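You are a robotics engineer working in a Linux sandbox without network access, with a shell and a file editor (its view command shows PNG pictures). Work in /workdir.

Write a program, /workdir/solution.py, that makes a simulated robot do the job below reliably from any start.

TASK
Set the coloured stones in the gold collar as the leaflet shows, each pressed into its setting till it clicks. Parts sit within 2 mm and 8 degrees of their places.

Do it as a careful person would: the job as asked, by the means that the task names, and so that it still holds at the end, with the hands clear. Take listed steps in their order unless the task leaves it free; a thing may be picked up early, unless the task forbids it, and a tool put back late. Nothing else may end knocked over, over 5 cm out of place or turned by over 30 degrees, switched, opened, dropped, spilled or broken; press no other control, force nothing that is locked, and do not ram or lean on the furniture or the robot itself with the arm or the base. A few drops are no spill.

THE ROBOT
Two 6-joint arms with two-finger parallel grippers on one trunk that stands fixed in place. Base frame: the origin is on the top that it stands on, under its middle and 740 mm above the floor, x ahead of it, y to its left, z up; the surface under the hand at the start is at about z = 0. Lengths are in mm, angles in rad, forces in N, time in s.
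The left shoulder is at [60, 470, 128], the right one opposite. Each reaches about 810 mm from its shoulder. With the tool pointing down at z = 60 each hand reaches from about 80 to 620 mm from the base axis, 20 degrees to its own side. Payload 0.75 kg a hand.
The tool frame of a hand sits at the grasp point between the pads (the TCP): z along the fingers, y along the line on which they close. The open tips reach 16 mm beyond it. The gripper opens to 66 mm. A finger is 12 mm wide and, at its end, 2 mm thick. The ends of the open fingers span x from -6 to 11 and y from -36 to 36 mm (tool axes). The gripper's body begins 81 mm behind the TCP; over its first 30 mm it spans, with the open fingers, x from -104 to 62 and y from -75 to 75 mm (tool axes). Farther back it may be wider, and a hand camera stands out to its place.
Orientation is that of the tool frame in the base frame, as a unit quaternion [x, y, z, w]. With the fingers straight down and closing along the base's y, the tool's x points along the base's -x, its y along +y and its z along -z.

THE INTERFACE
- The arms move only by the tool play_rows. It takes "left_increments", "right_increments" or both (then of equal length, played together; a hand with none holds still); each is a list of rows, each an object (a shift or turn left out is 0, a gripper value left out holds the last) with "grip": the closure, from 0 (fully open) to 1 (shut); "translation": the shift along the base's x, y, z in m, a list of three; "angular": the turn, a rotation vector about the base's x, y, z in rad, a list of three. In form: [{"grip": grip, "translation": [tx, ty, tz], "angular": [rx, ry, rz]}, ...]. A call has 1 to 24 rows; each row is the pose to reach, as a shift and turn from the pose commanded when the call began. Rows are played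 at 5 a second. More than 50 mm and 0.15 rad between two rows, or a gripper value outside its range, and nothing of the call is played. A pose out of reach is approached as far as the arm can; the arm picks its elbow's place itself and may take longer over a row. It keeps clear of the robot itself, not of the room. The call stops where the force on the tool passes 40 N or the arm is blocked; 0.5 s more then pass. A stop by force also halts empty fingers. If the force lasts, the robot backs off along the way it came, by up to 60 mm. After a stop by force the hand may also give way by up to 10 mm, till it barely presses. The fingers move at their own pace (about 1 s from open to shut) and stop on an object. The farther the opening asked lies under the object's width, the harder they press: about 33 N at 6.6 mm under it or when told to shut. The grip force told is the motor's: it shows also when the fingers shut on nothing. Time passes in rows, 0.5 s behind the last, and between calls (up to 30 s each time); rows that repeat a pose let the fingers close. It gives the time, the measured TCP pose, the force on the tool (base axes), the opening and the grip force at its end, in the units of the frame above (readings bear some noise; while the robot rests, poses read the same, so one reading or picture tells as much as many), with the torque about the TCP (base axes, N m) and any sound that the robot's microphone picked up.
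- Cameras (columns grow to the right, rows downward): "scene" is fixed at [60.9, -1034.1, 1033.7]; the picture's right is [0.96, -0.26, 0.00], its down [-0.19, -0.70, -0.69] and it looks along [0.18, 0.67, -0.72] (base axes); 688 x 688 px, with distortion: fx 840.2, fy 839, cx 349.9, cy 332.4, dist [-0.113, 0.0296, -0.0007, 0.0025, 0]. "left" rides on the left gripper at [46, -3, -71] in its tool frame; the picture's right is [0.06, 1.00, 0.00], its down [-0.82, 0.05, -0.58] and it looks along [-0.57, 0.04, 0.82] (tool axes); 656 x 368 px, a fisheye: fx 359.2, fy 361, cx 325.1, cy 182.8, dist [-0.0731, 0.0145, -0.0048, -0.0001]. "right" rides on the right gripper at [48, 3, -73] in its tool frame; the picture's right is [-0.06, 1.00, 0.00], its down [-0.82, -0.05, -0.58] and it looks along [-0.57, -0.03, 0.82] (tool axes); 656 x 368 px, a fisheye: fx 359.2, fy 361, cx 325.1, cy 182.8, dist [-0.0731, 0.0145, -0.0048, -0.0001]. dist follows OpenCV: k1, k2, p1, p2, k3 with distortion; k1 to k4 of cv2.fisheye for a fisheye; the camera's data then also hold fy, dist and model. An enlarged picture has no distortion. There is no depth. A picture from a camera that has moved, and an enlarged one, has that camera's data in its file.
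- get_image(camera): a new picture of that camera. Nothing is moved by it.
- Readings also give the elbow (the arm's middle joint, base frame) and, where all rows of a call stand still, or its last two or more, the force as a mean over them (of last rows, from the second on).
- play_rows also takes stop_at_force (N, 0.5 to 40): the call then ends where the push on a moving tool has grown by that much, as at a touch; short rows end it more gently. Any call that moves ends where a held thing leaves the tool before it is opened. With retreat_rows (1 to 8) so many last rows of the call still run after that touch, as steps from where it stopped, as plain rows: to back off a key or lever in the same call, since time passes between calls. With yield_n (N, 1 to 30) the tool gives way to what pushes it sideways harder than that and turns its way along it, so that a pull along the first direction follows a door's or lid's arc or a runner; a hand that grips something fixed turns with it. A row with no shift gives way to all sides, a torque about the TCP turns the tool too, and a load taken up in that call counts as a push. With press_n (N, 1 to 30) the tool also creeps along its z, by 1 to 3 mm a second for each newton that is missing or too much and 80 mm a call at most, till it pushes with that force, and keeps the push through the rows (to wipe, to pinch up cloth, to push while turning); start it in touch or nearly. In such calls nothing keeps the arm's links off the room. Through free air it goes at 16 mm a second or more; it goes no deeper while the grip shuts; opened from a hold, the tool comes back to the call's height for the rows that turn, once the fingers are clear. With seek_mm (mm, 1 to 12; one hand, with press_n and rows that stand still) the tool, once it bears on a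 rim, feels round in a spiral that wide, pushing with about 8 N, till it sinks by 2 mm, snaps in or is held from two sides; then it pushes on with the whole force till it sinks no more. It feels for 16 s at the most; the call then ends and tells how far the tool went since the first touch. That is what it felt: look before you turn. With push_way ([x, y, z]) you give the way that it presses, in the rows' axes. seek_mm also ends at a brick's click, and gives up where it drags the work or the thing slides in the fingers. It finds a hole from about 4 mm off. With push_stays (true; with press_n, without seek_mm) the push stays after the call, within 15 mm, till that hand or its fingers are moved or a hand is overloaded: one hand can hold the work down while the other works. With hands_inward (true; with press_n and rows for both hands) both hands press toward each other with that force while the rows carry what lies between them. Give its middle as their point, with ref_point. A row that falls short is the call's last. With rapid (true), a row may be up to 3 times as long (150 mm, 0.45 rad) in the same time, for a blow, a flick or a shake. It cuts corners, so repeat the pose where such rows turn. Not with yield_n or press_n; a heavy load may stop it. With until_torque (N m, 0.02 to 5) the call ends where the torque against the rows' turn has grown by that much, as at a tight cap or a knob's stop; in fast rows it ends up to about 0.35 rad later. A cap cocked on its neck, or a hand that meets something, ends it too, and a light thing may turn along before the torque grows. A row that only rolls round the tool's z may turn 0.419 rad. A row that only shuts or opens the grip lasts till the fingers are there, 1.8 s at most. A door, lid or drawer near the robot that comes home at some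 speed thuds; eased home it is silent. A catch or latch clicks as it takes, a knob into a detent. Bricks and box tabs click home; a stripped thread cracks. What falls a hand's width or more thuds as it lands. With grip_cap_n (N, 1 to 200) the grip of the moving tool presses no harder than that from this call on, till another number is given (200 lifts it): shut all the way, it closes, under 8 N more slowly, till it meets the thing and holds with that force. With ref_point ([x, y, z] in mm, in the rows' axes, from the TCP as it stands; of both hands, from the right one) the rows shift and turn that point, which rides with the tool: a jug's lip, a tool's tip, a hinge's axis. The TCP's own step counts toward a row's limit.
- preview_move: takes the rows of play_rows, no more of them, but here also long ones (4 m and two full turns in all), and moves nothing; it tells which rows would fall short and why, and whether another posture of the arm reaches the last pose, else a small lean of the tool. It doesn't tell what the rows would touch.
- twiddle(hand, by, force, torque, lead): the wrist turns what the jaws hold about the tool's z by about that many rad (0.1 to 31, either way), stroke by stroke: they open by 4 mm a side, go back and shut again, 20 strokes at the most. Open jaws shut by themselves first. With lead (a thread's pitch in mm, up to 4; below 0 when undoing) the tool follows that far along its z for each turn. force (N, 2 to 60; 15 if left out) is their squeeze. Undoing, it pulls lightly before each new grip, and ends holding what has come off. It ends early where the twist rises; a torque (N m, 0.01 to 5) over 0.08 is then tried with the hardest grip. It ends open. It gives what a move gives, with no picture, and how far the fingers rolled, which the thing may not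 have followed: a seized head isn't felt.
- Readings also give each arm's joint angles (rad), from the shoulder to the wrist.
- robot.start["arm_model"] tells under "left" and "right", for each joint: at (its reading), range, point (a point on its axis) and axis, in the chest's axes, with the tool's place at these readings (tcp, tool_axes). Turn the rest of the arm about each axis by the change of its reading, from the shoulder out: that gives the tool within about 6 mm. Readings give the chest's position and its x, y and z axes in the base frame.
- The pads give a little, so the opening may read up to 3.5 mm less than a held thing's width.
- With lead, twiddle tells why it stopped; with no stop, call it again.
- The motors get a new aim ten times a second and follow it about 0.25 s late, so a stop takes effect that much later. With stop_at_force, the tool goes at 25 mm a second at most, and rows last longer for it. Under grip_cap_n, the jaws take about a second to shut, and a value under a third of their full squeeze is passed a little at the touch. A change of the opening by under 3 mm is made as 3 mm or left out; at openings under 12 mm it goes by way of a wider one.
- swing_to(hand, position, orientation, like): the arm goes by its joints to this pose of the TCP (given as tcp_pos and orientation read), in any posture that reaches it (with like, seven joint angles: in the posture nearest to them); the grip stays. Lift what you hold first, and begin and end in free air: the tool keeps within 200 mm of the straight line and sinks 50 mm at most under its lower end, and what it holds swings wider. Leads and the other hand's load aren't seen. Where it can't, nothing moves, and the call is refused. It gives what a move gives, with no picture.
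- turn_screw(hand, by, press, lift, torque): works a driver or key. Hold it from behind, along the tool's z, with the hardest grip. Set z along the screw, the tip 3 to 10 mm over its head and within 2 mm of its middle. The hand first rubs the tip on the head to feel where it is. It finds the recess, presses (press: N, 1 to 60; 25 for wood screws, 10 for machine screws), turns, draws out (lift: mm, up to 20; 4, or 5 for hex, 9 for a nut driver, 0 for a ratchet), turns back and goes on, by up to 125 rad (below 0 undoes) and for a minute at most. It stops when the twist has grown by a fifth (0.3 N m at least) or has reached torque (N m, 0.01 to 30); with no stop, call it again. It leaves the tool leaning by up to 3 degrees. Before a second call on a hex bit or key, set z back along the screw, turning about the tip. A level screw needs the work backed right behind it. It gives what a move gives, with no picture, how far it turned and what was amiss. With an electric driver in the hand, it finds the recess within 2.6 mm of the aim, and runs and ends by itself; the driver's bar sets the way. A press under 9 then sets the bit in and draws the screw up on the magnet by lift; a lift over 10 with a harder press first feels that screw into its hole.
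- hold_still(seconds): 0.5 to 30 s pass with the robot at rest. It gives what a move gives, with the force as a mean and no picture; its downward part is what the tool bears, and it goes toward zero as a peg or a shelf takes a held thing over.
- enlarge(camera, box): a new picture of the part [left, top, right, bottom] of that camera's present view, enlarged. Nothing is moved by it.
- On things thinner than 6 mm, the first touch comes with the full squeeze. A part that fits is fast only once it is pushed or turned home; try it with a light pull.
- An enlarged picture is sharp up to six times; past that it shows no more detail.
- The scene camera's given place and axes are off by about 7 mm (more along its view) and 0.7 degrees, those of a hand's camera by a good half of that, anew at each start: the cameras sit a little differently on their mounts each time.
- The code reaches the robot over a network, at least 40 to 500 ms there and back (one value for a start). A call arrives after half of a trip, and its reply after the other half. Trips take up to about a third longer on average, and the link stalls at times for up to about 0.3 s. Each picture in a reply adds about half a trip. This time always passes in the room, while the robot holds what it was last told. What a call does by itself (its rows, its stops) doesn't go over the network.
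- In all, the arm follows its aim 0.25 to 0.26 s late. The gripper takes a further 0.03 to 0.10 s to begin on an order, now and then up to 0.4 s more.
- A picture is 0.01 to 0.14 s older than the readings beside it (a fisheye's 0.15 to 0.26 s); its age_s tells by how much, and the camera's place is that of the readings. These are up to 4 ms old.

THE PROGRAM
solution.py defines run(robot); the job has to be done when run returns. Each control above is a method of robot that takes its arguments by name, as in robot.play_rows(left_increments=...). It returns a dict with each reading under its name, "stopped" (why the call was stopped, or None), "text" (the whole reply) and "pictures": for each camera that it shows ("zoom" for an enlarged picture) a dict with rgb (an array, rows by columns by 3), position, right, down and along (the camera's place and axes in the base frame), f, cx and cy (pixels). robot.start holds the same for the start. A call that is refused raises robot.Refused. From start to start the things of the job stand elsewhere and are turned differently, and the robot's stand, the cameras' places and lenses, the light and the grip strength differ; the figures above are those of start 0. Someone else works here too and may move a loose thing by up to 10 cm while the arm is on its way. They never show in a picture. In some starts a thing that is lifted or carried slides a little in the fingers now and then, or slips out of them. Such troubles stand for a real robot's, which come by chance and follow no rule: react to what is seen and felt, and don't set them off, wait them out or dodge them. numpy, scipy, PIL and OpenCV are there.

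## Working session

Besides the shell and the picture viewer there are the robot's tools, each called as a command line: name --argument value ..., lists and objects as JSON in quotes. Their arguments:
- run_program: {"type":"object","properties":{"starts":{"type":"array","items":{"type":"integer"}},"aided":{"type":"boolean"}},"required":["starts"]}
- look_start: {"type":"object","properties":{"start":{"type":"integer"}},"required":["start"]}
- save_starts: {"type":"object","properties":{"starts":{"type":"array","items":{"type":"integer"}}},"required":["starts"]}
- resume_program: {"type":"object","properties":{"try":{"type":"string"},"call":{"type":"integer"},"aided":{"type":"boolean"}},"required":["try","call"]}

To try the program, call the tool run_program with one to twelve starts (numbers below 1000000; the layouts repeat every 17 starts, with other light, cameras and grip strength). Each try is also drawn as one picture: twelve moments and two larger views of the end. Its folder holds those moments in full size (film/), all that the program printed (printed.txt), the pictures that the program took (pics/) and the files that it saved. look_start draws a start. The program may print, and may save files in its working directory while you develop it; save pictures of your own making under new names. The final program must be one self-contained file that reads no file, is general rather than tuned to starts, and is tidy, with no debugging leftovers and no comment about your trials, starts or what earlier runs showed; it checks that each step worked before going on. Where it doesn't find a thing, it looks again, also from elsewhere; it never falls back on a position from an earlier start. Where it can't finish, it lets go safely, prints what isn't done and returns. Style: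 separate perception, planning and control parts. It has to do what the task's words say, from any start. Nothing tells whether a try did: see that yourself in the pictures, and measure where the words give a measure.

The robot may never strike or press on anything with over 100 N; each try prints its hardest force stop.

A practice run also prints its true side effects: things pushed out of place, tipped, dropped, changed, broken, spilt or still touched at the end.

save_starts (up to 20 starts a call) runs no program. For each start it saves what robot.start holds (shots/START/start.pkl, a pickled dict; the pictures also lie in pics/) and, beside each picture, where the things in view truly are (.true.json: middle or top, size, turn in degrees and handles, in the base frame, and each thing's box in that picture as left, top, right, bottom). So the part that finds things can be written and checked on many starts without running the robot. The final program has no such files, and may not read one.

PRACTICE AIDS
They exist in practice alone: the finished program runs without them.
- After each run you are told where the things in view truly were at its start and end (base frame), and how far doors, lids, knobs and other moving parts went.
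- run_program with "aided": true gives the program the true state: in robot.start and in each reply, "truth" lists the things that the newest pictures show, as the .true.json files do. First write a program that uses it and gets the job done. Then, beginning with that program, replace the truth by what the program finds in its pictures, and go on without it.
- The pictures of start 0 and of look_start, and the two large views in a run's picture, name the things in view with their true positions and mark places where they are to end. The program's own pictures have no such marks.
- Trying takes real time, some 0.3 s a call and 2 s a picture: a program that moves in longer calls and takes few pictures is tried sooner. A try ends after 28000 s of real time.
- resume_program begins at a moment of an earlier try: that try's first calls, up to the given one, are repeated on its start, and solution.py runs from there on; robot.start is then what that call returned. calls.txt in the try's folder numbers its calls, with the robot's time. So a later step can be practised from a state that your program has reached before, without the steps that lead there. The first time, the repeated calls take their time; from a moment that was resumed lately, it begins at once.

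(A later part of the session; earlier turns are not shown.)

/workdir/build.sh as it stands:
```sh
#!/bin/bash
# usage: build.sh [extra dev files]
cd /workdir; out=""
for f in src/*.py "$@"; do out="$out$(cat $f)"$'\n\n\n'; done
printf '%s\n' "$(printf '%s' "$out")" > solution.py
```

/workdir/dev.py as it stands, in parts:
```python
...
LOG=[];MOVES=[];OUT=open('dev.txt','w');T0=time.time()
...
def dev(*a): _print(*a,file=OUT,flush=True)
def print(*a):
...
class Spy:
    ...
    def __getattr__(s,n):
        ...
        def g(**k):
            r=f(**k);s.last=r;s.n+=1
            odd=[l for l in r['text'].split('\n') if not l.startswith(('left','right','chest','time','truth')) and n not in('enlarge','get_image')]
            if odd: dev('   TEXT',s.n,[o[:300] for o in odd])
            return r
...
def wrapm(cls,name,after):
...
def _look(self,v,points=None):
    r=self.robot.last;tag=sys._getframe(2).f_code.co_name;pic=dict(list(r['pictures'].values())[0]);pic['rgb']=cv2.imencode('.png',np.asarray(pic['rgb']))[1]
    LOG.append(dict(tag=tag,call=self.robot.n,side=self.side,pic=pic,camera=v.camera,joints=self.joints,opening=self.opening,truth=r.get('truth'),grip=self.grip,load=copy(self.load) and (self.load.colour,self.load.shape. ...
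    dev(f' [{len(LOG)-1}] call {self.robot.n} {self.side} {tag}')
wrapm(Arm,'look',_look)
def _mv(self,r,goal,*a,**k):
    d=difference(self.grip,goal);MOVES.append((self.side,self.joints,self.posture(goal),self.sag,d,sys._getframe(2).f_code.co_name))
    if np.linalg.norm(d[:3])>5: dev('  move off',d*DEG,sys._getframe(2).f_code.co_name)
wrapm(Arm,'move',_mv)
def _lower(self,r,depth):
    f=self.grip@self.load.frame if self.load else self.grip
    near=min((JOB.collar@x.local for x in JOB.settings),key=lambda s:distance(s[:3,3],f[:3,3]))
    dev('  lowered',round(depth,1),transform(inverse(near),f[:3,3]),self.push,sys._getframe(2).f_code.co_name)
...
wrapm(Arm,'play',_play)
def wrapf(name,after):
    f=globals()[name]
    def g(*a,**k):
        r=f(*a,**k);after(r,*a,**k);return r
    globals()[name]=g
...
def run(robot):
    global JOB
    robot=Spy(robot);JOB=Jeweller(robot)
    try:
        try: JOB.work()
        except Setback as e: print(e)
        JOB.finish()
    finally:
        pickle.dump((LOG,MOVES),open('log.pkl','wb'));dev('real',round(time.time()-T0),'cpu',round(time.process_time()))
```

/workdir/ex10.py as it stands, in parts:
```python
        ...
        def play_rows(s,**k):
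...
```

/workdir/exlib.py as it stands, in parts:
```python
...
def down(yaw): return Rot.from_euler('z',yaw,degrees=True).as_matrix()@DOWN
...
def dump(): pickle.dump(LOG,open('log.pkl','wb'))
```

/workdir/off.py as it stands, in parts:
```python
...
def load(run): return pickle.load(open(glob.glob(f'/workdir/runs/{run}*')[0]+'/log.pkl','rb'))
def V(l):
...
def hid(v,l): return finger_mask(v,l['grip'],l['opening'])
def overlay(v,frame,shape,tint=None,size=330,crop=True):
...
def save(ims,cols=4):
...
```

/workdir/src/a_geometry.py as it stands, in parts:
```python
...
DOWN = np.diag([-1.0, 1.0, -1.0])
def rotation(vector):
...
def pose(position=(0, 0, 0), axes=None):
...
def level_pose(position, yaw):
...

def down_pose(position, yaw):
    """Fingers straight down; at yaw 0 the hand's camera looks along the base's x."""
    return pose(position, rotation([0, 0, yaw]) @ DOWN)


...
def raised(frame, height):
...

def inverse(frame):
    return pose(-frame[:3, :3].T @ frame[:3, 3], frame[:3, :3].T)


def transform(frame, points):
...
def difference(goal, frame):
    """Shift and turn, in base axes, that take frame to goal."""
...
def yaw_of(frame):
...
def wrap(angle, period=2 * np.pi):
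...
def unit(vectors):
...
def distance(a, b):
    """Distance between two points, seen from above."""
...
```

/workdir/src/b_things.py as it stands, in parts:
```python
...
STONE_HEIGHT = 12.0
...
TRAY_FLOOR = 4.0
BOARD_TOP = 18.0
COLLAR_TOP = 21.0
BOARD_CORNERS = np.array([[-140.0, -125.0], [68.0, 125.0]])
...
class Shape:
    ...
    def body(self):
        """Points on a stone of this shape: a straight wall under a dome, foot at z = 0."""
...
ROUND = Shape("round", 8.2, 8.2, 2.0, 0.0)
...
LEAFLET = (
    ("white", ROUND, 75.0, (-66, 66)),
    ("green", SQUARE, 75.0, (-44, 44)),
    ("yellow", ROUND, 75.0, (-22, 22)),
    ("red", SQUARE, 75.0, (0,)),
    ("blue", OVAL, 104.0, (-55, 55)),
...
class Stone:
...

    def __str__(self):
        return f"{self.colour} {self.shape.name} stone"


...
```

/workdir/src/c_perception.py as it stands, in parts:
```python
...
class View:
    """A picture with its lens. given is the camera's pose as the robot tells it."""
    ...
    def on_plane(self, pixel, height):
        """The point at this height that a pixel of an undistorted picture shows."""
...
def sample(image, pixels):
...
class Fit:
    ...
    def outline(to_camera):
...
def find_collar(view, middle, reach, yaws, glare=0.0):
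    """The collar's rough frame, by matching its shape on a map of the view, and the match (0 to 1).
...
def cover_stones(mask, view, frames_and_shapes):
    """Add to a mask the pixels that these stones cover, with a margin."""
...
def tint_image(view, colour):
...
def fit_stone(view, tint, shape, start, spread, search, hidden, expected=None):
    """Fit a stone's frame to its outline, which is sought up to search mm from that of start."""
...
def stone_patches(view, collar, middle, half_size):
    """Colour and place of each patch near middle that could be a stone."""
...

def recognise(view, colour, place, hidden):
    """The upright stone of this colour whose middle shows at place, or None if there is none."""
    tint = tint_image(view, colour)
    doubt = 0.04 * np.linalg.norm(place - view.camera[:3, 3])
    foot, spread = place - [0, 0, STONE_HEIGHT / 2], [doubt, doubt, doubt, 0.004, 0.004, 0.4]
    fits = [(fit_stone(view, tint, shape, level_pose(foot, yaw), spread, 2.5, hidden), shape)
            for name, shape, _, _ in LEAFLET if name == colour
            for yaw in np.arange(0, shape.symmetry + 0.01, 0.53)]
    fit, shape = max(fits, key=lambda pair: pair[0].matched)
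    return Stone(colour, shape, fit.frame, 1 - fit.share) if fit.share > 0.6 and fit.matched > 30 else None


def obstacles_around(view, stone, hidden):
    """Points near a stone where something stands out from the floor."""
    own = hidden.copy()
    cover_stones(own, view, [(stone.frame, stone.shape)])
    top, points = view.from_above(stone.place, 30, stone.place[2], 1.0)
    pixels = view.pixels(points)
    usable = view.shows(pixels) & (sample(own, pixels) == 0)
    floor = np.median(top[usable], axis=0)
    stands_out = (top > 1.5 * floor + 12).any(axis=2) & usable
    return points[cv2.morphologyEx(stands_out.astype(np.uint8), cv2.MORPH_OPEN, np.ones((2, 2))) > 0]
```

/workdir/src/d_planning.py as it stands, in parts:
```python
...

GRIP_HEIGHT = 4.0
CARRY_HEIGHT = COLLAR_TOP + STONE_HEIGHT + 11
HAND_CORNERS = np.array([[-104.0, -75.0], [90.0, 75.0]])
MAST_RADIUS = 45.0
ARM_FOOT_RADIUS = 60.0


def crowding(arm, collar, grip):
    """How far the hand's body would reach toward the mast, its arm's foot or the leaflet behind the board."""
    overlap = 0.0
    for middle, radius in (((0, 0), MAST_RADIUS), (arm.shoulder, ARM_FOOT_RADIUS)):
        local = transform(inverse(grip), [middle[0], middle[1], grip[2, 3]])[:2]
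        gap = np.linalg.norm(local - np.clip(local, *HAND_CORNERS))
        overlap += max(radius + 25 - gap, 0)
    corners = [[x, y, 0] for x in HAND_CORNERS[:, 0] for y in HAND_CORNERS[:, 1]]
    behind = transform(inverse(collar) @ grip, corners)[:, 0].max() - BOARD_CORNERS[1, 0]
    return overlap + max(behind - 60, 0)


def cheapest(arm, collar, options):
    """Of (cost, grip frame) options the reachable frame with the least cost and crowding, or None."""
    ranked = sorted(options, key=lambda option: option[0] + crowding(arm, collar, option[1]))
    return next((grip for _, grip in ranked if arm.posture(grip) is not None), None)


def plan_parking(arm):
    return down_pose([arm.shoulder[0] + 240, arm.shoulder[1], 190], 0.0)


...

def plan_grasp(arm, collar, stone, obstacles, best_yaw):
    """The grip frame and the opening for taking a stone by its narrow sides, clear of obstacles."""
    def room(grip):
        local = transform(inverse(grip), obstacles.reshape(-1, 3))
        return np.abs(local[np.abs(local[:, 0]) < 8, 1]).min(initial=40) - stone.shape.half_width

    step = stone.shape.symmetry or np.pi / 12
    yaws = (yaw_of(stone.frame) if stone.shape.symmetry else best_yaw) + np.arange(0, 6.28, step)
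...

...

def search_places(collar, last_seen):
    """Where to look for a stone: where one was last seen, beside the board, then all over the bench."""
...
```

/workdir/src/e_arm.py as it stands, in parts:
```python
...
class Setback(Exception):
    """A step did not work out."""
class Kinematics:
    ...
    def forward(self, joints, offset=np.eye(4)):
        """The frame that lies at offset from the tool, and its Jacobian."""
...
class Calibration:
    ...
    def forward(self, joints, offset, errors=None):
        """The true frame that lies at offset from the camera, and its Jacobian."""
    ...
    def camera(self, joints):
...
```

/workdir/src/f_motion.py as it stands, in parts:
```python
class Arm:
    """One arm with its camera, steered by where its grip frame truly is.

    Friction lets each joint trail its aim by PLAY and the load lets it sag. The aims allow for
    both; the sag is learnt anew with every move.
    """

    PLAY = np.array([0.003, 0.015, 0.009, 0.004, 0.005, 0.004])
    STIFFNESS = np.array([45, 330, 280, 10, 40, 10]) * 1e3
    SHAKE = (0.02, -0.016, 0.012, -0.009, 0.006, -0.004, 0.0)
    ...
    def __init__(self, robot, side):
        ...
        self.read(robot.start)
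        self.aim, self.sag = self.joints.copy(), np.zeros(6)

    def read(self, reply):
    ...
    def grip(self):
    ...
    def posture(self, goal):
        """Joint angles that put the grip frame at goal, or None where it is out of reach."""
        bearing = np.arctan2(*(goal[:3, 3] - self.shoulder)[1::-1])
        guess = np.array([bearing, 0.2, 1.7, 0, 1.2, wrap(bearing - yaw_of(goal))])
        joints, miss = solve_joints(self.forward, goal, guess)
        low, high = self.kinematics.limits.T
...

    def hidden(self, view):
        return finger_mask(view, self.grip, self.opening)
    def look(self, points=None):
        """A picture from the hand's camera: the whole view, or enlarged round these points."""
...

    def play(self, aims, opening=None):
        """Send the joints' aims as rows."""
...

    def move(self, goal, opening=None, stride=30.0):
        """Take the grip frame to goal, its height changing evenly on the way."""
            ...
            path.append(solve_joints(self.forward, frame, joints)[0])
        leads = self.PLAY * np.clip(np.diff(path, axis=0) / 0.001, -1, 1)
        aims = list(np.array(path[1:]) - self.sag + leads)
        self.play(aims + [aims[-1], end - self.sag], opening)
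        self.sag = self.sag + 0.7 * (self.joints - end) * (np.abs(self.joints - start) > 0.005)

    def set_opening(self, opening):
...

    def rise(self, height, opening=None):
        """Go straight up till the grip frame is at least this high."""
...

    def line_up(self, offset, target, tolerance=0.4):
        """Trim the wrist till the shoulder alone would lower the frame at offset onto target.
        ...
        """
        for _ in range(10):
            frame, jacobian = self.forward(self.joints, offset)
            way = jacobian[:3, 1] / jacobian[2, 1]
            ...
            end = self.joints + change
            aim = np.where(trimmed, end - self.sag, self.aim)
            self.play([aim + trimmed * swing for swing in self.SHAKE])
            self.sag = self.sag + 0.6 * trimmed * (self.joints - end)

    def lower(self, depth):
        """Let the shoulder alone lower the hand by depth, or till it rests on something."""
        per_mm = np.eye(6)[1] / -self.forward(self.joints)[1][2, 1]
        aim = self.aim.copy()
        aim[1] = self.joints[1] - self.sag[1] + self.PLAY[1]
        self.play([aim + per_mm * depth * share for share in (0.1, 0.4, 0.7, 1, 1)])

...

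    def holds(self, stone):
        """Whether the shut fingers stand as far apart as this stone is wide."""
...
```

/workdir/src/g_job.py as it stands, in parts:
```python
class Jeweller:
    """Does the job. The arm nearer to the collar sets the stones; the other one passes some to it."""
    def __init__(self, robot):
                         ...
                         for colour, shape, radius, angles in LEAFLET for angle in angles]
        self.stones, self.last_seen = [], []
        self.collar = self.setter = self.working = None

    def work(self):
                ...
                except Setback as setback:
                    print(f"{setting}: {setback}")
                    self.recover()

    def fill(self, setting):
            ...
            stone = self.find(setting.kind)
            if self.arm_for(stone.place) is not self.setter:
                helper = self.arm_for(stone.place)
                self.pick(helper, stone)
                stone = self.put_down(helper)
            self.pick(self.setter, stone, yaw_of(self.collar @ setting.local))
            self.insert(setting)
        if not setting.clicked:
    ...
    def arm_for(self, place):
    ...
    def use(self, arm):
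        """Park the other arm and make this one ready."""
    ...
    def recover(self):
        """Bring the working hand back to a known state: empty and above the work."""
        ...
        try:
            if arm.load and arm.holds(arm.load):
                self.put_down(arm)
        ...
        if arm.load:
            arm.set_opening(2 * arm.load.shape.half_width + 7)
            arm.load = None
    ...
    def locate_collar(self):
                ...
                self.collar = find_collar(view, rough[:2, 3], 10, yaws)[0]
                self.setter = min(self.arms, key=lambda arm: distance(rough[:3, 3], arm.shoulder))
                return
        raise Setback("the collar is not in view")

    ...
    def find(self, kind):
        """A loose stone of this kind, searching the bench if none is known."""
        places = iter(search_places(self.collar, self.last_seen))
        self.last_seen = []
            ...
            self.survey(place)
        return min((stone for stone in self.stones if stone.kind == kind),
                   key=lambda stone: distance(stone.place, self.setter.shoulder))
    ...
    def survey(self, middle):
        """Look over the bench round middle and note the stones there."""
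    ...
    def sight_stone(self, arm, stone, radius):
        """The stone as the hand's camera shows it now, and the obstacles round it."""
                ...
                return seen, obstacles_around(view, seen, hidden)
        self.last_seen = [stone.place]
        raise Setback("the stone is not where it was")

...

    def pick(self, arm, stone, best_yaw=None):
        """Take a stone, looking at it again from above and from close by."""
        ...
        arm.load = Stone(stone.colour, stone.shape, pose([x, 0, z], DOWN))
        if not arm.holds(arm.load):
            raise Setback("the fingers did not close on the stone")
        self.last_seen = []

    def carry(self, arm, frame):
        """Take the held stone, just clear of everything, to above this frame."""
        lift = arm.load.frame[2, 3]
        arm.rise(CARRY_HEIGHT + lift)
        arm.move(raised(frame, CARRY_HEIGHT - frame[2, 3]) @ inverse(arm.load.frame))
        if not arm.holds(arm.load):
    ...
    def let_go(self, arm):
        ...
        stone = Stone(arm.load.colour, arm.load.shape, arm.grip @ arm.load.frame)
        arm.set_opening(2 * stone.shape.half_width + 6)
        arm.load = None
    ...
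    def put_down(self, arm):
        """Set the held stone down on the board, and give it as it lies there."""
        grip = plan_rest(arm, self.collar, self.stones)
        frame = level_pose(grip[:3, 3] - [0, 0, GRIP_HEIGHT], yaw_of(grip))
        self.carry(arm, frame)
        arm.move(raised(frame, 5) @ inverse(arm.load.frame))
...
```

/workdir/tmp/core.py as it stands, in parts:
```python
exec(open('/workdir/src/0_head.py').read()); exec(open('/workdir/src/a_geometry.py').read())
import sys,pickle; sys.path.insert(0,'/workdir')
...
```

```bash
cd /workdir && python - <<'E'
p='src/e_arm.py';s=open(p).read()
s+='''

class Lag:
    """How far an arm's soft joints come to rest from their aims, learnt from every move.

    Its terms are: a shift of the commanded pose (3) and, for each joint, an offset, the sag per
    100 mm of lever, the play that friction gives it, and the play's growth per 100 mm of lever.
    """

    GUESS = np.r_[np.zeros(9), 0, 5, 4, 0, 0, 0, 2, 13, 10, 5, 5.5, 2, 0, 1.6, 0, 0, 0, 0] / 1000
    SPREAD = np.r_[10, 10, 20, np.r_[[8] * 6, 0, 3, 3, 0, 0, 0, 2, 5, 4, 2, 2, 2, 0, 1, 0, 0, 0, 0] / 1000]
    DRIFT = np.r_[0.3, 0.3, 0.3, [0.001] * 6, np.zeros(18)]

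    def __init__(self, kinematics, joints):
        self.kinematics = kinematics
        self.values, self.covariance = self.GUESS, np.diag(self.SPREAD ** 2)
        self.learn(joints, joints, np.zeros(6), np.ones(6, bool), 0.01)

    def terms(self, joints, directions):
        jacobian = self.kinematics.forward(joints)[1]
        levers = -jacobian[2] / 100
        return np.hstack([np.linalg.pinv(jacobian)[:, :3], np.eye(6), np.diag(levers),
                          -np.diag(directions), -np.diag(directions * levers)])

    def aim(self, joints, directions=np.zeros(6)):
        """The aim that brings joints here when they move in these directions; 0 is amid the play."""
        return joints - self.terms(joints, directions) @ self.values

    def learn(self, aim, joints, directions, moved, noise=0.003):
        terms = self.terms(joints, directions)[moved]
        surprise = (joints - aim)[moved] - terms @ self.values
        covariance = self.covariance + np.diag(self.DRIFT ** 2)
        expected = terms @ covariance @ terms.T + noise ** 2 * np.eye(len(terms))
        gain = covariance @ terms.T @ np.linalg.inv(expected)
        most = 3 * np.sqrt(np.diag(expected))
        self.values = self.values + gain @ np.clip(surprise, -most, most)
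        self.covariance = covariance - gain @ terms @ covariance

    def doubt_command(self):
        """After a call that ended early, the commanded pose is known only roughly."""
        self.covariance = self.covariance + np.diag(np.r_[[15.0 ** 2] * 3, [0.005 ** 2] * 6, np.zeros(18)])
'''
open(p,'w').write(s)

p='src/f_motion.py';s=open(p).read()
s=s.replace('''    """One arm with its camera, steered by where its grip frame truly is.

    Friction lets each joint trail its aim by PLAY and the load lets it sag. The aims allow for
    both; the sag is learnt anew with every move.
    """

    PLAY = np.array([0.003, 0.015, 0.009, 0.004, 0.005, 0.004])
''','''    """One arm with its camera, steered joint by joint and by where its grip frame truly is."""

''')
s=s.replace("self.aim, self.sag = self.joints.copy(), np.zeros(6)","self.aim, self.lag = self.joints, Lag(self.kinematics, self.joints)")
s=s.replace('''        guess = np.array([bearing, 0.2, 1.7, 0, 1.2, wrap(bearing - yaw_of(goal))])
''','''        base, roll = np.sign(self.kinematics.axes[[0, 5], 2]) * [bearing, wrap(yaw_of(goal) - bearing)]
        guess = np.array([base, 0.2, 1.7, 0, 1.2, roll])
''')
a=s.index('    def hidden(self, view):')
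s=s[:a]+'''    def reaches(self, goal):
        """Whether the grip frame gets to goal from above without the arm meeting the robot's body."""
        above, below = self.posture(raised(goal, 40)), self.posture(raised(goal, -8))
        if above is None or below is None:
            return False
        path = [*np.linspace(self.joints, above, 6)[1:], below]
        reply = self.robot.preview_move(**self.rows([self.lag.aim(joints) for joints in path]))
        return "fall short" not in reply["text"]

'''+s[a:]
a=s.index('    def play(self, aims, opening=None):');b=s.index('    def move(self')
s=s[:a]+'''    def rows(self, aims, opening=None):
        """The joints' aims as the rows of a call."""
        origin = self.kinematics.forward(self.aim)[0]
        steps = [difference(self.kinematics.forward(aim)[0], origin) for aim in aims]
        rows = [{"translation": (step[:3] / 1000).tolist(), "angular": step[3:].tolist()} for step in steps]
        if opening is not None:
            rows[0]["grip"] = float(np.clip(1 - opening / self.FULL_OPENING, 0, 1))
        return {f"{self.side}_increments": rows}

    def play(self, aims, opening=None):
        for first in range(0, len(aims), 24):
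            chunk = aims[first:first + 24]
            try:
                reply = self.robot.play_rows(**self.rows(chunk, opening))
            except self.robot.Refused as refusal:
                raise Setback(f"the {self.side} arm's move was refused: {refusal}") from refusal
            self.read(reply)
            self.aim = chunk[-1]
            if reply["stopped"] or "out of reach" in reply["text"]:
                self.aim = self.lag.aim(self.joints)
                self.lag.doubt_command()
                raise Setback(f"the {self.side} arm was stopped: {reply['stopped'] or 'out of reach'}")

'''+s[b:]
s=s.replace('''        leads = self.PLAY * np.clip(np.diff(path, axis=0) / 0.001, -1, 1)
        aims = list(np.array(path[1:]) - self.sag + leads)
        self.play(aims + [aims[-1], end - self.sag], opening)
        self.sag = self.sag + 0.7 * (self.joints - end) * (np.abs(self.joints - start) > 0.005)
''','''        directions = np.clip(np.diff(path, axis=0) / 0.001, -1, 1)
        aims = [self.lag.aim(*pair) for pair in zip(path[1:], directions)]
        self.play([self.lag.aim(start, directions[0]), *aims, aims[-1], self.lag.aim(end)], opening)
        moved = (np.abs(directions[-1]) == 1) & ((self.joints - start) * directions[-1] > 0.005)
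        self.lag.learn(aims[-1], self.joints, directions[-1], moved)
''')
s=s.replace('''        for _ in range(10):
            frame, jacobian = self.forward(self.joints, offset)''','''        bias = np.zeros(6)
        for _ in range(12):
            frame, jacobian = self.forward(self.joints, offset)''')
s=s.replace('''            aim = np.where(trimmed, end - self.sag, self.aim)
''','''            aim = np.where(trimmed, self.lag.aim(end) - bias, self.aim)
''')
s=s.replace("self.sag = self.sag + 0.6 * trimmed * (self.joints - end)","bias += 0.6 * trimmed * (self.joints - end)")
s=s.replace('''        per_mm = np.eye(6)[1] / -self.forward(self.joints)[1][2, 1]
        aim = self.aim.copy()
        aim[1] = self.joints[1] - self.sag[1] + self.PLAY[1]
''','''        shoulder = np.eye(6)[1]
        per_mm = shoulder / -self.forward(self.joints)[1][2, 1]
        aim = np.where(shoulder, self.lag.aim(self.joints, shoulder), self.aim)
''')
open(p,'w').write(s)

p='src/d_planning.py';s=open(p).read()
s=s.replace('ARM_FOOT_RADIUS = 60.0\n','')
a=s.index('def crowding');b=s.index('def plan_parking')
s=s[:a]+'''def crowding(collar, grip):
    """How far the hand's body would reach toward the robot's mast or the leaflet behind the board."""
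    mast = transform(inverse(grip), [0, 0, grip[2, 3]])[:2]
    gap = np.linalg.norm(mast - np.clip(mast, *HAND_CORNERS))
    corners = [[x, y, 0] for x in HAND_CORNERS[:, 0] for y in HAND_CORNERS[:, 1]]
    behind = transform(inverse(collar) @ grip, corners)[:, 0].max() - BOARD_CORNERS[1, 0]
    return max(MAST_RADIUS + 25 - gap, 0) + max(behind - 60, 0)


def cheapest(arm, collar, options):
    """Of (cost, grip frame) options the reachable frame with the least cost and crowding, or None."""
    ranked = sorted(options, key=lambda option: option[0] + crowding(collar, option[1]))
    return next((grip for _, grip in ranked if arm.reaches(grip)), None)


'''+s[b:]
open(p,'w').write(s)
E
./build.sh; cat > tmp/t14.py <<'E'
exec(open('/workdir/off.py').read())
T=pickle.load(open('tmp/truth17.pkl','rb'))
class R: pass
r=R();r.start=pickle.load(open('shots/3/start.pkl','rb'));a=Arm(r,'left')
for z in (10,30,60,100,200,250): print(z,max(d for d in range(300,700,5) if a.posture(down_pose([60+d*.25,470-d*.968,z],-1)) is not None))
print([a.posture(down_pose([119,55,8],np.radians(y))) is not None for y in range(-180,180,30)])
for k,t in T.items():
    st=pickle.load(open(f'shots/{k}/start.pkl','rb'));v=View(st['pictures']['scene']);c,sc=find_collar(v,(300,0),330,np.radians(np.arange(-180,180,6)))
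    S=np.array([x['centre'] for x in t if x['name'].endswith('stone')]);Lb=[x['centre'] for x in t if 'lady' in x['name']]
    print(k,c[:2,3],round(np.degrees(yaw_of(c))),round(sc,2),len(S),'R',S[S[:,1]<c[1,3],:2].mean(0)-c[:2,3],'L',S[S[:,1]>c[1,3],:2].mean(0)-c[:2,3],'xmax',S[:,0].max(),'spot',round(distance(transform(c,[-112,102,0]),a.shoulder)),[(x['name'],x['centre'][:2]) for x in t if not x['name'].endswith('stone') and 'lady' not in x['name']])
E
python tmp/t14.py
```

```text
10 585
30 585
60 575
100 565
200 525
250 490
[True, True, True, True, True, True, True, True, True, False, True, True]
0 [ 304. -180.] 0 0.71 13 R [ -18.17 -251.  ] L [-128.86  279.71] xmax 342.0 spot 564 [('leaflet', [554.0, 560.0]), ('stone tray', [286.0, -431.0])]
1 [316. -50.] 0 0.9 13 R [ -67.33 -281.67] L [ 86.86 219.86] xmax 460.0 spot 442 [('stone tray', [249.0, -332.0])]
2 [322. -72.] 0 0.86 13 R [ -20.5 -284.5] L [-18.14 269.14] xmax 357.0 spot 465 []
3 [ 310. -116.] 0 0.82 13 R [ -33.83 -293.83] L [-65.29 258.14] xmax 333.0 spot 503 [('stone tray', [276.0, -410.0]), ('leaflet', [554.0, 610.0])]
4 [318. -60.] 0 0.9 13 R [   7.5 -291.5] L [-67.   270.29] xmax 382.0 spot 452 []
5 [320. -58.] 0 0.86 13 R [ -11.33 -271.5 ] L [-22.57 235.14] xmax 357.0 spot 451 [('stone tray', [309.0, -330.0])]
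6 [312. -62.] 0 0.9 13 R [   3.33 -273.33] L [ 26.29 257.29] xmax 395.0 spot 452 [('stone tray', [338.0, 195.0]), ('stone tray', [315.0, -335.0]), ('leaflet', [592.0, -76.0])]
7 [326. -76.] 0 0.94 13 R [ -44.5  -248.67] L [ 68.   272.86] xmax 451.0 spot 470 []
8 [312. -74.] 0 0.79 13 R [ -77.5  -251.17] L [ 62.71 273.43] xmax 423.0 spot 464 []
9 [314. -70.] 0 0.9 13 R [-144.33 -219.  ] L [  0.29 271.14] xmax 365.0 spot 461 []
10 [318. -70.] 0 0.93 13 R [ -55.33 -246.67] L [-56.29 264.29] xmax 318.0 spot 462 []
11 [296. -46.] 0 0.9 13 R [ -40.67 -263.  ] L [-113.71  257.57] xmax 312.0 spot 432 []
12 [ 312. -194.] 0 0.91 13 R [ -31.  -229.5] L [-138.71  264.  ] xmax 338.0 spot 579 [('leaflet', [554.0, 560.0]), ('stone tray', [281.0, -424.0])]
13 [308. -72.] 0 0.92 13 R [ -67.83 -247.33] L [-23.   294.29] xmax 341.0 spot 461 []
14 [302. -66.] 0 0.89 13 R [ -39.   -257.67] L [-97.86 232.43] xmax 319.0 spot 453 []
15 [310. -56.] 0 0.93 13 R [ -39.  -284.5] L [ -9. 273.] xmax 358.0 spot 446 []
16 [324. -72.] 0 0.88 13 R [ -72. -270.] L [-92.   282.86] xmax 309.0 spot 466 []
```

```bash
cd /workdir && python - <<'E'
from PIL import Image
import glob,pickle
ims=[Image.fromarray(pickle.load(open(f'shots/{k}/start.pkl','rb'))['pictures']['scene']['rgb']).resize((650,650)) for k in (1,7,12,9)]
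W=Image.new('RGB',(1300,1300))
for i,im in enumerate(ims): W.paste(im,(i%2*650,i//2*650))
W.save('tmp/m.png')
T=pickle.load(open('tmp/truth17.pkl','rb'))
print([x for x in T[6] if 'leaf' in x['name'] or 'tray' in x['name']],[x for x in T[0] if 'leaf' in x['name']])
E
```

```text
[{'name': 'stone tray', 'centre': [338.0, 195.0, 6.0], 'size': [150.0, 190.0, 11.0], 'yaw': -83.0, 'tilt': 0, 'foot_top_z': [0.0, 11.0], 'box': [196, 235, 315, 322]}, {'name': 'stone tray', 'centre': [315.0, -335.0, 6.0], 'size': [150.0, 190.0, 11.0], 'yaw': -89.0, 'tilt': 0, 'foot_top_z': [0.0, 11.0], 'box': [418, 375, 557, 512]}, {'name': 'leaflet', 'centre': [592.0, -76.0, 133.0], 'size': [420.0, 193.0, 265.0], 'yaw': -98.0, 'tilt': 0, 'foot_top_z': [0.0, 265.0], 'box': [342, 94, 602, 359]}] [{'name': 'leaflet', 'centre': [554.0, 560.0, 133.0], 'size': [420.0, 193.0, 265.0], 'yaw': -90.0, 'tilt': 0, 'foot_top_z': [0.0, 265.0], 'box': [310, -32, 443, 178]}]
```

View /workdir/tmp/m.png

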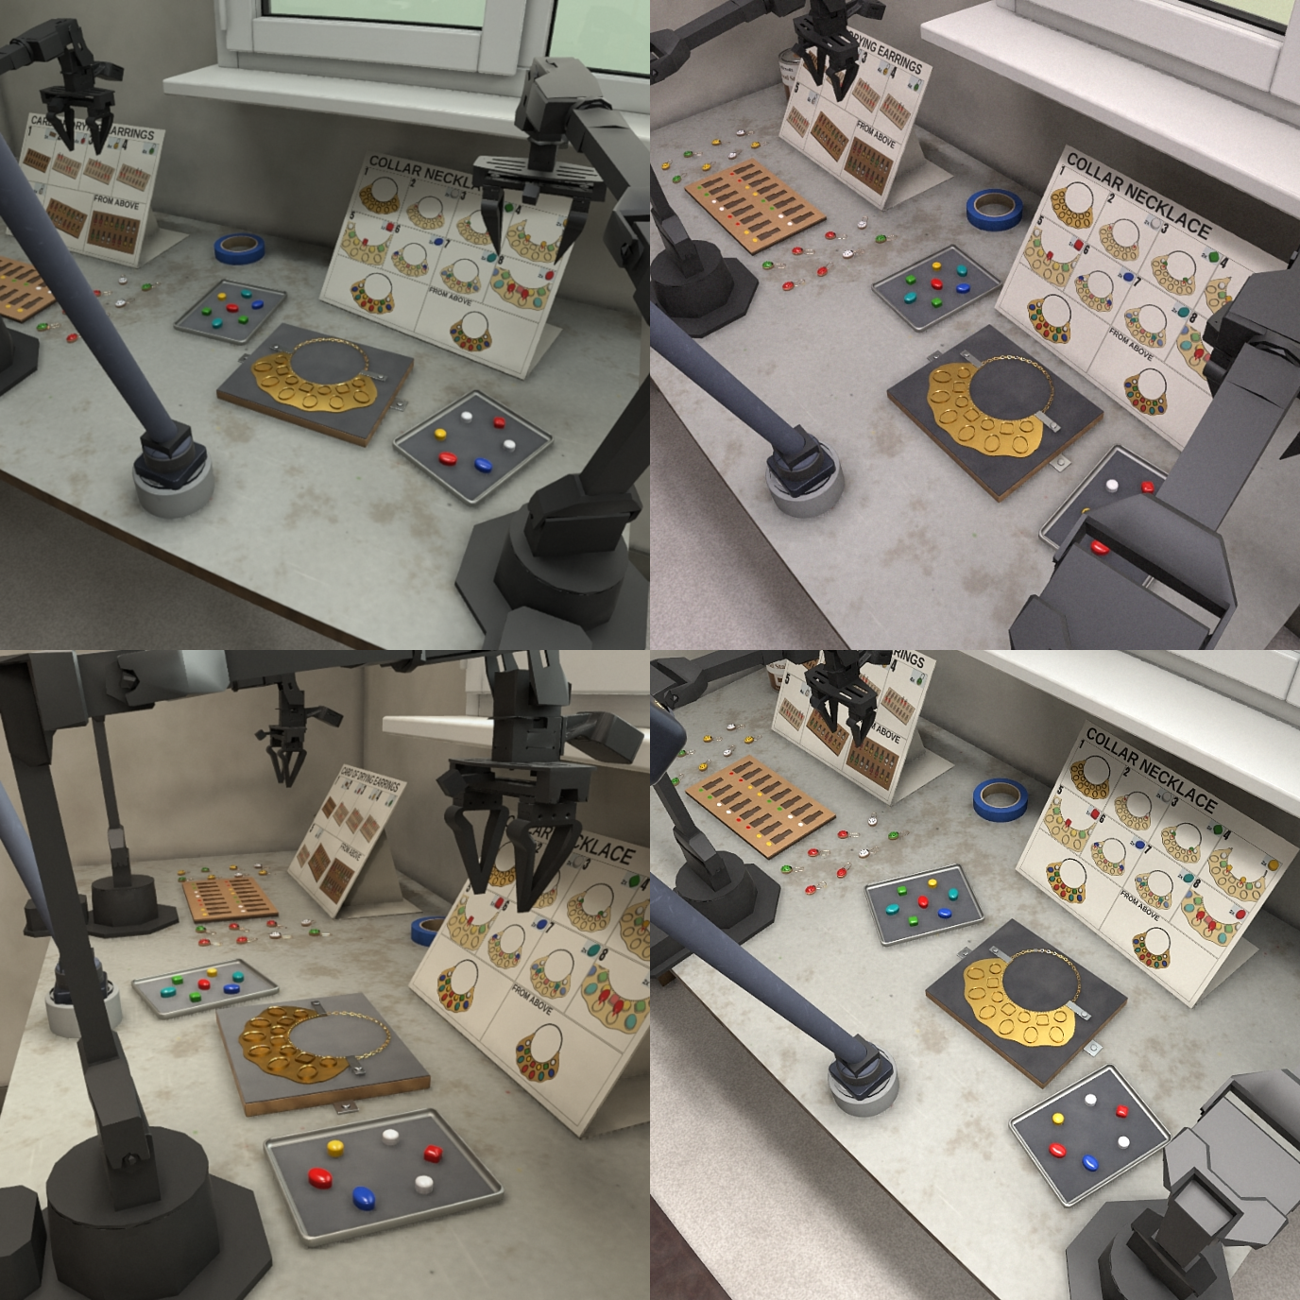

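```bash
cd /workdir && python - <<'E'
def edit(p,*pairs):
    s=open(p).read()
    for a,b in pairs:
        assert s.count(a)==1,(p,a,s.count(a));s=s.replace(a,b)
    open(p,'w').write(s)
def between(p,a,b,new):
    s=open(p).read();i=s.index(a);j=s.index(b,i) if b else len(s);open(p,'w').write(s[:i]+new+s[j:])
edit('src/a_geometry.py',('''def down_pose(position, yaw):
    """Fingers straight down; at yaw 0 the hand's camera looks along the base's x."""
    return pose(position, rotation([0, 0, yaw]) @ DOWN)
''','''def down_pose(position, yaw, lean=0.0):
    """Fingers down. At yaw 0 the hand's camera looks along the base's x; lean points them that way."""
    return pose(position, rotation([0, 0, yaw]) @ DOWN @ rotation([0, -lean, 0]))
'''),('''def inverse(frame):''','''def backed(frame, height):
    """The frame drawn back along its z till it is that much higher."""
    return frame @ pose([0, 0, height / frame[2, 2]])


def inverse(frame):'''))
edit('src/b_things.py',('''    def __str__(self):
        return f"{self.colour} {self.shape.name} stone"
''','''    def frame_like(self, other):
        """Of the frames that describe this stone equally well, the one turned most like other."""
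        between = inverse(self.frame) @ other
        turn = np.arctan2(between[1, 0] - between[0, 1], between[0, 0] + between[1, 1])
        if self.shape.symmetry:
            turn -= wrap(turn, self.shape.symmetry)
        return self.frame @ level_pose((0, 0, 0), turn)

    def width(self, grip=np.eye(4)):
        """Its extent along the line on which the fingers close."""
        return np.ptp(transform(inverse(grip) @ self.frame, self.shape.body)[:, 1])

    def __str__(self):
        return f"{self.colour} {self.shape.name} stone"
'''))
between('src/c_perception.py','def recognise(','def obstacles_around','''def spotted(view, frame, shape):
    """Whether there are dark spots on the dome, as on a painted look-alike."""
    rings = np.vstack([scale * shape.outline(48) for scale in np.linspace(0.15, 0.7, 7)])
    pixels = view.pixels(transform(frame, np.c_[rings, np.full(len(rings), STONE_HEIGHT - 1.5)]))
    values = sample(view.rgb.max(axis=2), pixels)
    return np.mean(values < 0.5 * np.median(values)) > 0.04


def recognise(view, colour, place, hidden):
    """The upright stone of this colour that shows at place, or None if there is none."""
    tint, ray = tint_image(view, colour), place - view.camera[:3, 3]
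    doubt = 0.04 * np.linalg.norm(ray)
    spread = [doubt, doubt, doubt, 0.004, 0.004, 0.4]
    feet = [place + ray * above / ray[2] - [0, 0, STONE_HEIGHT / 2 + above] for above in (0, 3)]
    fits = [(fit_stone(view, tint, shape, level_pose(foot, yaw), spread, 2.5, hidden), shape)
            for name, shape, _, _ in LEAFLET if name == colour
            for yaw in np.arange(0, shape.symmetry + 0.01, 0.53) for foot in feet]
    fit, shape = max(fits, key=lambda pair: pair[0].matched)
    if fit.share < 0.65 or fit.matched < 32 or spotted(view, fit.frame, shape):
        return None
    return Stone(colour, shape, fit.frame, 1 - fit.share)


''')
between('src/d_planning.py','GRIP_HEIGHT = 4.0','def cheapest','''GRIP_HEIGHT = 4.0
CARRY_HEIGHT = COLLAR_TOP + STONE_HEIGHT + 9
PASSING_LEAN = 0.2
HAND_CORNERS = np.array([[-113.0, -75.0], [80.0, 75.0]])
HAND_HEIGHT = 97.0
MAST_RADIUS = 45.0


@dataclass
class Grasp:
    grip: np.ndarray
    hold: np.ndarray
    opening: float


def crowding(collar, grip):
    """How far the hand's body would reach toward the robot's mast or the leaflet behind the board."""
    body = grip @ pose([0, 0, -HAND_HEIGHT])
    mast = transform(inverse(body), [0, 0, body[2, 3]])[:2]
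    gap = np.linalg.norm(mast - np.clip(mast, *HAND_CORNERS))
    corners = [[x, y, 0] for x in HAND_CORNERS[:, 0] for y in HAND_CORNERS[:, 1]]
    behind = (transform(inverse(collar) @ body, corners) @ [1, 0, -0.2]).max() - BOARD_CORNERS[1, 0]
    return max(MAST_RADIUS + 25 - gap, 0) + max(behind - 50, 0)


''')
between('src/d_planning.py','def plan_grasp','def search_places','''def plan_grasp(arm, collar, stone, obstacles, best_yaw, lean):
    """A grasp that is clear of obstacles; by the stone's narrow sides where the arm can."""
    def room(grip):
        local = transform(inverse(level_pose(stone.place, yaw_of(grip))), obstacles)
        return np.abs(local[np.abs(local[:, 0]) < 8, 1]).min(initial=40) - stone.width(grip) / 2

    first, step = (yaw_of(stone.frame), np.pi / 2) if stone.shape.symmetry else (best_yaw, np.pi / 12)
    options = []
    for yaw in first + np.arange(0, 6.28, step):
        grip = down_pose(stone.place, yaw, lean) @ pose([0, 0, STONE_HEIGHT / 2 - GRIP_HEIGHT])
        wide = stone.width(grip) - 2 * stone.shape.half_width
        options.append((6 * max(11 - room(grip), 0) + 4 * abs(wrap(yaw - best_yaw)) + 6 * wide, grip))
    grip = cheapest(arm, collar, options)
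    if grip is None:
        raise Setback(f"the {stone} is out of the {arm.side} arm's reach")
    hold = inverse(grip) @ stone.frame_like(grip @ pose(axes=DOWN))
    return Grasp(grip, hold, stone.width(grip) + np.clip(2 * (room(grip) - 4), 6, 11))


def plan_rest(arm, collar, stones):
    """A frame for the held stone on the board's free corner, which both arms reach."""
    side = -np.sign(collar[1, 3])
    spots = [transform(collar, [x, side * y, BOARD_TOP - COLLAR_TOP])
             for x, y in ((-112, 102), (-124, 76), (-86, 110))]
    options = []
    for rank, spot in enumerate(spots):
        gap = min([distance(stone.place, spot) for stone in stones], default=100)
        for turn in np.radians(np.arange(-180, 180, 20)):
            grip = level_pose(spot, yaw_of(arm.grip @ arm.load.frame) + turn) @ inverse(arm.load.frame)
            stretch = distance(backed(grip, 180)[:3, 3], arm.shoulder) - (arm.REACH - 50)
            options.append((20 * rank + 10 * max(32 - gap, 0) + 4 * abs(turn) + max(stretch, 0), grip))
    grip = cheapest(arm, collar, options)
    if grip is None:
        raise Setback(f"the {arm.side} arm reaches no free place on the board")
    return grip @ arm.load.frame


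''')
between('src/d_planning.py','def search_places',None,'''def search_places(collar):
    """Where to look for stones: beside the board, then all over the bench."""
    beside = [(-40, -260), (-40, 260)]
    elsewhere = [(x, y) for y in (-240, 240, -70, 70, -390, 390) for x in (-140, 50)]
    return [transform(collar, [x, y, TRAY_FLOOR - COLLAR_TOP]) for x, y in beside + elsewhere]
''')
between('src/f_motion.py','    def rise(','    def line_up','''    def rise(self, height):
        """Go up till the grip frame is at least this high: straight up, as far as the arm reaches."""
        grip = self.grip
        if grip[2, 3] < height - 3:
            inward = unit(self.shoulder[:2] - grip[:2, 3])
            goals = [pose([*(inward * pull), height - grip[2, 3]]) @ grip for pull in (0, 8, 20, 40)]
            self.move(next((goal for goal in goals if self.posture(goal) is not None), goals[0]))

''')
between('src/f_motion.py','    def holds(',None,'''    def holds(self):
        """Whether the shut fingers stand as far apart as their load is wide."""
        return self.load is not None and -4.5 < self.opening - self.load.width() < 1.5
''')
p='src/g_job.py'
edit(p,('''        self.stones, self.last_seen = [], []
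''','''        self.stones, self.last_seen, self.places = [], [], []
'''),('''            if self.arm_for(stone.place) is not self.setter:
                helper = self.arm_for(stone.place)
                self.pick(helper, stone)
                stone = self.put_down(helper)
            self.pick(self.setter, stone, yaw_of(self.collar @ setting.local))
''','''            arm, yaw = self.arm_for(stone.place), yaw_of(self.collar @ setting.local)
            self.pick(arm, stone, yaw)
            while arm is not self.setter or not np.allclose(arm.load.frame[:3, :3], DOWN, atol=0.1):
                stone, arm = self.put_down(arm), self.setter
                self.pick(arm, stone, yaw)
'''),('''            if arm.load and arm.holds(arm.load):''','''            if arm.holds():'''),
('''            arm.set_opening(2 * arm.load.shape.half_width + 7)''','''            arm.set_opening(arm.load.width() + 7)'''),
('''                self.setter = min(self.arms, key=lambda arm: distance(rough[:3, 3], arm.shoulder))
''','''                self.setter = min(self.arms, key=lambda arm: distance(rough[:3, 3], arm.shoulder))
                self.places = search_places(self.collar)
'''),
('''        if not arm.holds(arm.load):
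            raise Setback("the stone slipped''','''        if not arm.holds():
            raise Setback("the stone slipped'''),
('''        lift = arm.load.frame[2, 3]
        arm.rise(CARRY_HEIGHT + lift)
''','''        arm.rise(CARRY_HEIGHT + GRIP_HEIGHT)
'''),
('''        arm.set_opening(2 * stone.shape.half_width + 6)''','''        arm.set_opening(arm.load.width() + 6)'''),
('''        grip = plan_rest(arm, self.collar, self.stones)
        frame = level_pose(grip[:3, 3] - [0, 0, GRIP_HEIGHT], yaw_of(grip))
''','''        frame = plan_rest(arm, self.collar, self.stones)
'''),
('''                    print(f"{setting}: {setback}")
                    self.recover()
''','''                    print(f"{setting}: {setback}")
                    self.recover()
'''))
between(p,'        places = iter(search_places','        return min((stone','''        for _ in range(len(self.last_seen) + len(self.places)):
            if any(stone.kind == kind for stone in self.stones):
                break
            if self.last_seen:
                self.survey(self.last_seen.pop())
            else:
                self.places.append(self.places.pop(0))
                self.survey(self.places[-1])
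        if not any(stone.kind == kind for stone in self.stones):
            raise Setback("no such stone was found")
''')
between(p,'    def pick(self','    def carry(','''    def pick(self, arm, stone, best_yaw):
        """Take a stone, looking at it again from above and from close by."""
        self.use(arm)
        self.stones.remove(stone)
        self.last_seen = [stone.place]
        lean = 0.0 if arm is self.setter else PASSING_LEAN
        grasp = plan_grasp(arm, self.collar, stone, np.zeros((0, 3)), best_yaw, lean)
        arm.rise(CARRY_HEIGHT + 10)
        arm.move(backed(grasp.grip, CARRY_HEIGHT + 15 - grasp.grip[2, 3]), Arm.FULL_OPENING)
        stone, obstacles = self.sight_stone(arm, stone, 32)
        grasp = plan_grasp(arm, self.collar, stone, obstacles, yaw_of(grasp.grip), lean)
        if abs(wrap(yaw_of(grasp.grip) - yaw_of(arm.grip))) > 0.3:
            arm.move(backed(grasp.grip, CARRY_HEIGHT + 5 - grasp.grip[2, 3]), grasp.opening)
        arm.move(backed(grasp.grip, 16), grasp.opening)
        stone, _ = self.sight_stone(arm, stone, 20)
        grip = stone.frame_like(grasp.grip @ grasp.hold) @ inverse(grasp.hold)
        if distance(grip[:3, 3], grasp.grip[:3, 3]) > 2.5:
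            arm.move(backed(grip, 14))
        arm.move(grip, stride=8)
        if arm.grip[2, 3] > grip[2, 3] + 1.5:
            arm.move(grip)
        if arm.grip[2, 3] > grip[2, 3] + 3:
            raise Setback("the fingers did not get down beside the stone")
        arm.set_opening(0)
        middle = transform(inverse(arm.grip), stone.place) * [1, 0, 1]
        arm.load = Stone(stone.colour, stone.shape,
                         pose(middle, grasp.hold[:3, :3]) @ pose([0, 0, -STONE_HEIGHT / 2]))
        if not arm.holds():
            raise Setback("the fingers did not close on the stone")
        self.last_seen = []

''')
edit(p,('''        self.last_seen = [stone.place]
        raise Setback("the stone is not where it was")''','''        raise Setback("the stone is not where it was")'''))

s=open('dev.py').read()
s=s.replace("if not l.startswith(('left','right','chest','time','truth'))","if not l.startswith(('left_','right_','chest','time','truth','every row','right joints','left joints'))")
s=s.replace("self.sag,d,","self.lag.values,d,")
s=s.replace("def wrapf(","""LEARN=[]
wrapm(Lag,'learn',lambda s,r,*a:LEARN.append((float(np.sign(s.kinematics.points[1][1])),)+a))
_letgo=Jeweller.let_go
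def _lg(self,arm):
    if sys._getframe(1).f_code.co_name=='insert' and BIAS:
        st=sys._getframe(1).f_locals['setting'];v=arm.look();h=arm.hidden(v)
        cover_stones(h,v,[(self.collar@x.local,x.shape) for x in self.settings if x.filled])
        c=FC(v,self.collar,[2,2,2,.01,.01,.01],(12,8,4,3,2),h,[x for x in self.settings if not x.filled],st.local[:3,3]).frame@st.local
        dev('  BIAS',st.shape.name,transform(inverse(c),(arm.grip@arm.load.frame)[:3,3]))
    return _letgo(self,arm)
Jeweller.let_go=_lg;FC=fit_collar;BIAS=True
def wrapf(""")
s=s.replace("pickle.dump((LOG,MOVES),open('log.pkl','wb'));","pickle.dump((LOG,MOVES),open('log.pkl','wb'));pickle.dump(LEARN,open('learn.pkl','wb'));")
s=s.replace("if np.linalg.norm(d[:3])>5:","if np.linalg.norm(d[:3])>4:")
s=s.replace("def _lower(self,r,depth):","""def truth_of(arm):
    T=[t for t in arm.robot.last.get('truth') or [] if t['name'].endswith('stone')]
    t=min(T,key=lambda t:np.linalg.norm(t['centre']-arm.grip[:3,3]),default=None)
    return t and (t['name'],t['centre'],t['yaw'],t['tilt'])
def _lower(self,r,depth):""")
s=s.replace("dev(f' [{len(LOG)-1}] call {self.robot.n} {self.side} {tag}')","dev(f' [{len(LOG)-1}] call {self.robot.n} {self.side} {tag}',truth_of(self) if tag not in('survey','calibrate') else '')")
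open('dev.py','w').write(s)
E
cat > edit.py <<'E'
def edit(p,*pairs):
    s=open(p).read()
    for a,b in pairs:
        assert s.count(a)==1,(p,a,s.count(a));s=s.replace(a,b)
    open(p,'w').write(s)
def between(p,a,b,new):
    s=open(p).read();i=s.index(a);j=s.index(b,i) if b else len(s);open(p,'w').write(s[:i]+new+s[j:])
E
./build.sh; python tmp/t13.py; cat > tmp/t15.py <<'E'
exec(open('/workdir/off.py').read())
L,M=load('013')
def sp(view,frame,shape):
    rings = np.vstack([scale * shape.outline(48) for scale in np.linspace(0.15, 0.7, 7)])
    values = sample(view.rgb.max(axis=2), view.pixels(transform(frame, np.c_[rings, np.full(len(rings), STONE_HEIGHT - 1.5)])))
    return [round(np.mean(values < k * np.median(values)),2) for k in(.5,.6,.7)]
for i in (155,159):
    v=V(L[i]);h=hid(v,L[i])
    for col,p in stone_patches(v,L[i]['collar'],v.on_plane(v.size/2,10),150):
        print(i,col,p.round(),recognise(v,col,p,h),np.array(sp(v,level_pose(p-[0,0,6],0),ROUND)))
out=[]
for i,l in enumerate(L):
    if l['tag']=='sight_stone' and (i>100 or i<8):
        v=V(l);c=v.on_plane(v.size/2,10)
        for col,p in stone_patches(v,l['collar'],c,30):
            if distance(p,c)<16:
                s=recognise(v,col,p,hid(v,l));out.append(s and [s.misfit,s.frame[2,3],*sp(v,s.frame,s.shape)] or [9]*5)
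print(np.array(out).T)
E
time python tmp/t15.py
```

```text
136 teal oval stone 1 None
150 yellow round stone 0 []
150 red oval stone 0 []
156 teal oval stone 1 None
157 teal oval stone 1 None
180 teal oval stone 1 None
241 white round stone 1 None
248 white round stone 1 None
107
155 red [311. 408.  10.] None [0.05 0.08 0.1 ]
155 red [245. 326.  10.] None [0.1  0.14 0.21]
155 red [240. 409.  10.] None [0.07 0.08 0.1 ]
155 red [179. 331.  10.] None [0.08 0.15 0.21]
155 green [178. 409.  10.] None [0.09 0.15 0.21]
155 white [371. 395.  10.] None [0.11 0.17 0.22]
155 white [306. 336.  10.] None [0.13 0.2  0.3 ]
159 red [250. 324.  10.] None [0.04 0.09 0.12]
159 red [245. 407.  10.] None [0.07 0.1  0.13]
159 red [183. 330.  10.] None [0.07 0.11 0.17]
159 yellow [265. 189.  10.] yellow round stone [0.01 0.03 0.04]
159 green [384. 333.  10.] None [0.04 0.08 0.12]
159 green [182. 406.  10.] None [0.09 0.12 0.2 ]
159 white [330. 330.  10.] None [0. 0. 0.]
159 white [247. 381.  10.] None [0. 0. 0.]
159 white [399. 308.  10.] None [0. 0. 0.]
159 white [381. 394.  10.] None [0.1  0.11 0.17]
159 white [312. 335.  10.] None [0.09 0.11 0.18]
[[ 0.    0.    0.    0.    0.    0.    0.    0.    0.    0.    0.02  0.    0.    0.    0.    0.    0.02  0.    9.    0.05  0.    0.05  0.    0.    0.    0.06  0.02  0.    0.    0.06  0.02  0.
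   0.    0.02  0.02  0.03  0.    0.    0.    0.02  0.03  0.    0.  ]
 [ 1.9   2.98  1.09  2.17 17.79 18.56  0.3   1.69 18.31 18.76  2.22  3.35  2.14  1.54 18.61 18.81  0.25  1.56  9.    2.05  2.77  2.05  2.51 19.4  19.19  1.87  2.5  18.35 18.86  1.12  2.15 18.77
  18.87  2.55  2.92  1.96  2.56 19.04 19.01  2.97  2.93  2.79  2.59]
 [ 0.    0.    0.    0.    0.    0.    0.    0.    0.    0.    0.    0.    0.    0.    0.    0.    0.    0.    9.    0.    0.    0.    0.    0.    0.    0.    0.    0.    0.    0.    0.    0.
   0.    0.    0.    0.    0.    0.    0.    0.    0.    0.    0.02]
 [ 0.    0.    0.    0.    0.    0.    0.    0.    0.    0.    0.    0.    0.    0.    0.    0.    0.    0.    9.    0.    0.    0.    0.    0.    0.    0.    0.    0.    0.    0.    0.    0.
   0.    0.    0.    0.    0.    0.    0.    0.    0.    0.    0.02]
 [ 0.    0.    0.    0.    0.    0.    0.    0.    0.    0.    0.    0.    0.    0.    0.    0.    0.    0.    9.    0.    0.    0.    0.    0.    0.    0.    0.    0.    0.    0.    0.    0.
   0.    0.    0.    0.    0.    0.    0.    0.    0.    0.    0.02]]
real	0m9.430s
user	0m9.498s
sys	0m0.124s
```

```bash
cd /workdir && sed -i 's/values < 0.5 \* np.median(values)) > 0.04/values < 0.6 * np.median(values)) > 0.05/' src/c_perception.py && ./build.sh && cat > tmp/t16.py <<'E'
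exec(open('/workdir/off.py').read())
L,M=load('013');ims=[]
orig=spotted;last=[]
def spotted(v,f,s): r=orig(v,f,s);last.append(r);return r
FS=fit_stone;fits=[]
def fit_stone(v,t,sh,*a): r=FS(v,t,sh,*a);fits.append((r,sh));return r
for i,l in enumerate(L):
    if i in(156,157,180,241,248) or l['tag']=='sight_stone' and i>100:
        v=V(l);c=v.on_plane(v.size/2,10)
        for col,p in stone_patches(v,l['collar'],c,120 if l['tag']=='survey' else 30):
            if l['tag']=='survey' and col in('teal','white') or l['tag']!='survey' and distance(p,c)<16:
                fits.clear();last.clear();s=recognise(v,col,p,hid(v,l))
                if not s:
                    f,sh=max(fits,key=lambda x:x[0].matched);print(i,col,p,f.share,f.matched,last);ims.append(overlay(v,f.frame,sh,tint_image(v,col)))
save(ims[:12])
E
python tmp/t16.py
```

```text
156 teal [176.15 145.67  10.  ] 0.9591836734693877 47 [np.True_]
156 white [334.93 215.82  10.  ] 0.25 16 []
156 white [121.39 169.25  10.  ] 0.3220338983050847 19 []
156 white [204.22 246.7   10.  ] 0.359375 23 []
157 teal [175.78 145.58  10.  ] 0.9795918367346939 48 [np.True_]
180 teal [181.2  141.43  10.  ] 0.8857142857142857 31 []
180 white [254.09   3.09  24.  ] 0.3181818181818182 14 []
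180 white [185.3   86.64  10.  ] 0.37209302325581395 16 []
180 white [364.42  64.73  10.  ] 0.4375 28 []
180 white [275.99  23.8   10.  ] 0.28125 18 []
198 white [ 320.52 -400.37   10.  ] 0.28205128205128205 11 []
241 white [ 314.9  -343.19   10.  ] 0.375 24 []
241 white [ 313.22 -407.73   10.  ] 0.421875 27 []
241 white [ 309.93 -365.31   10.  ] 0.421875 27 []
248 white [ 313.17 -362.28   10.  ] 0.875 56 [np.True_]
```

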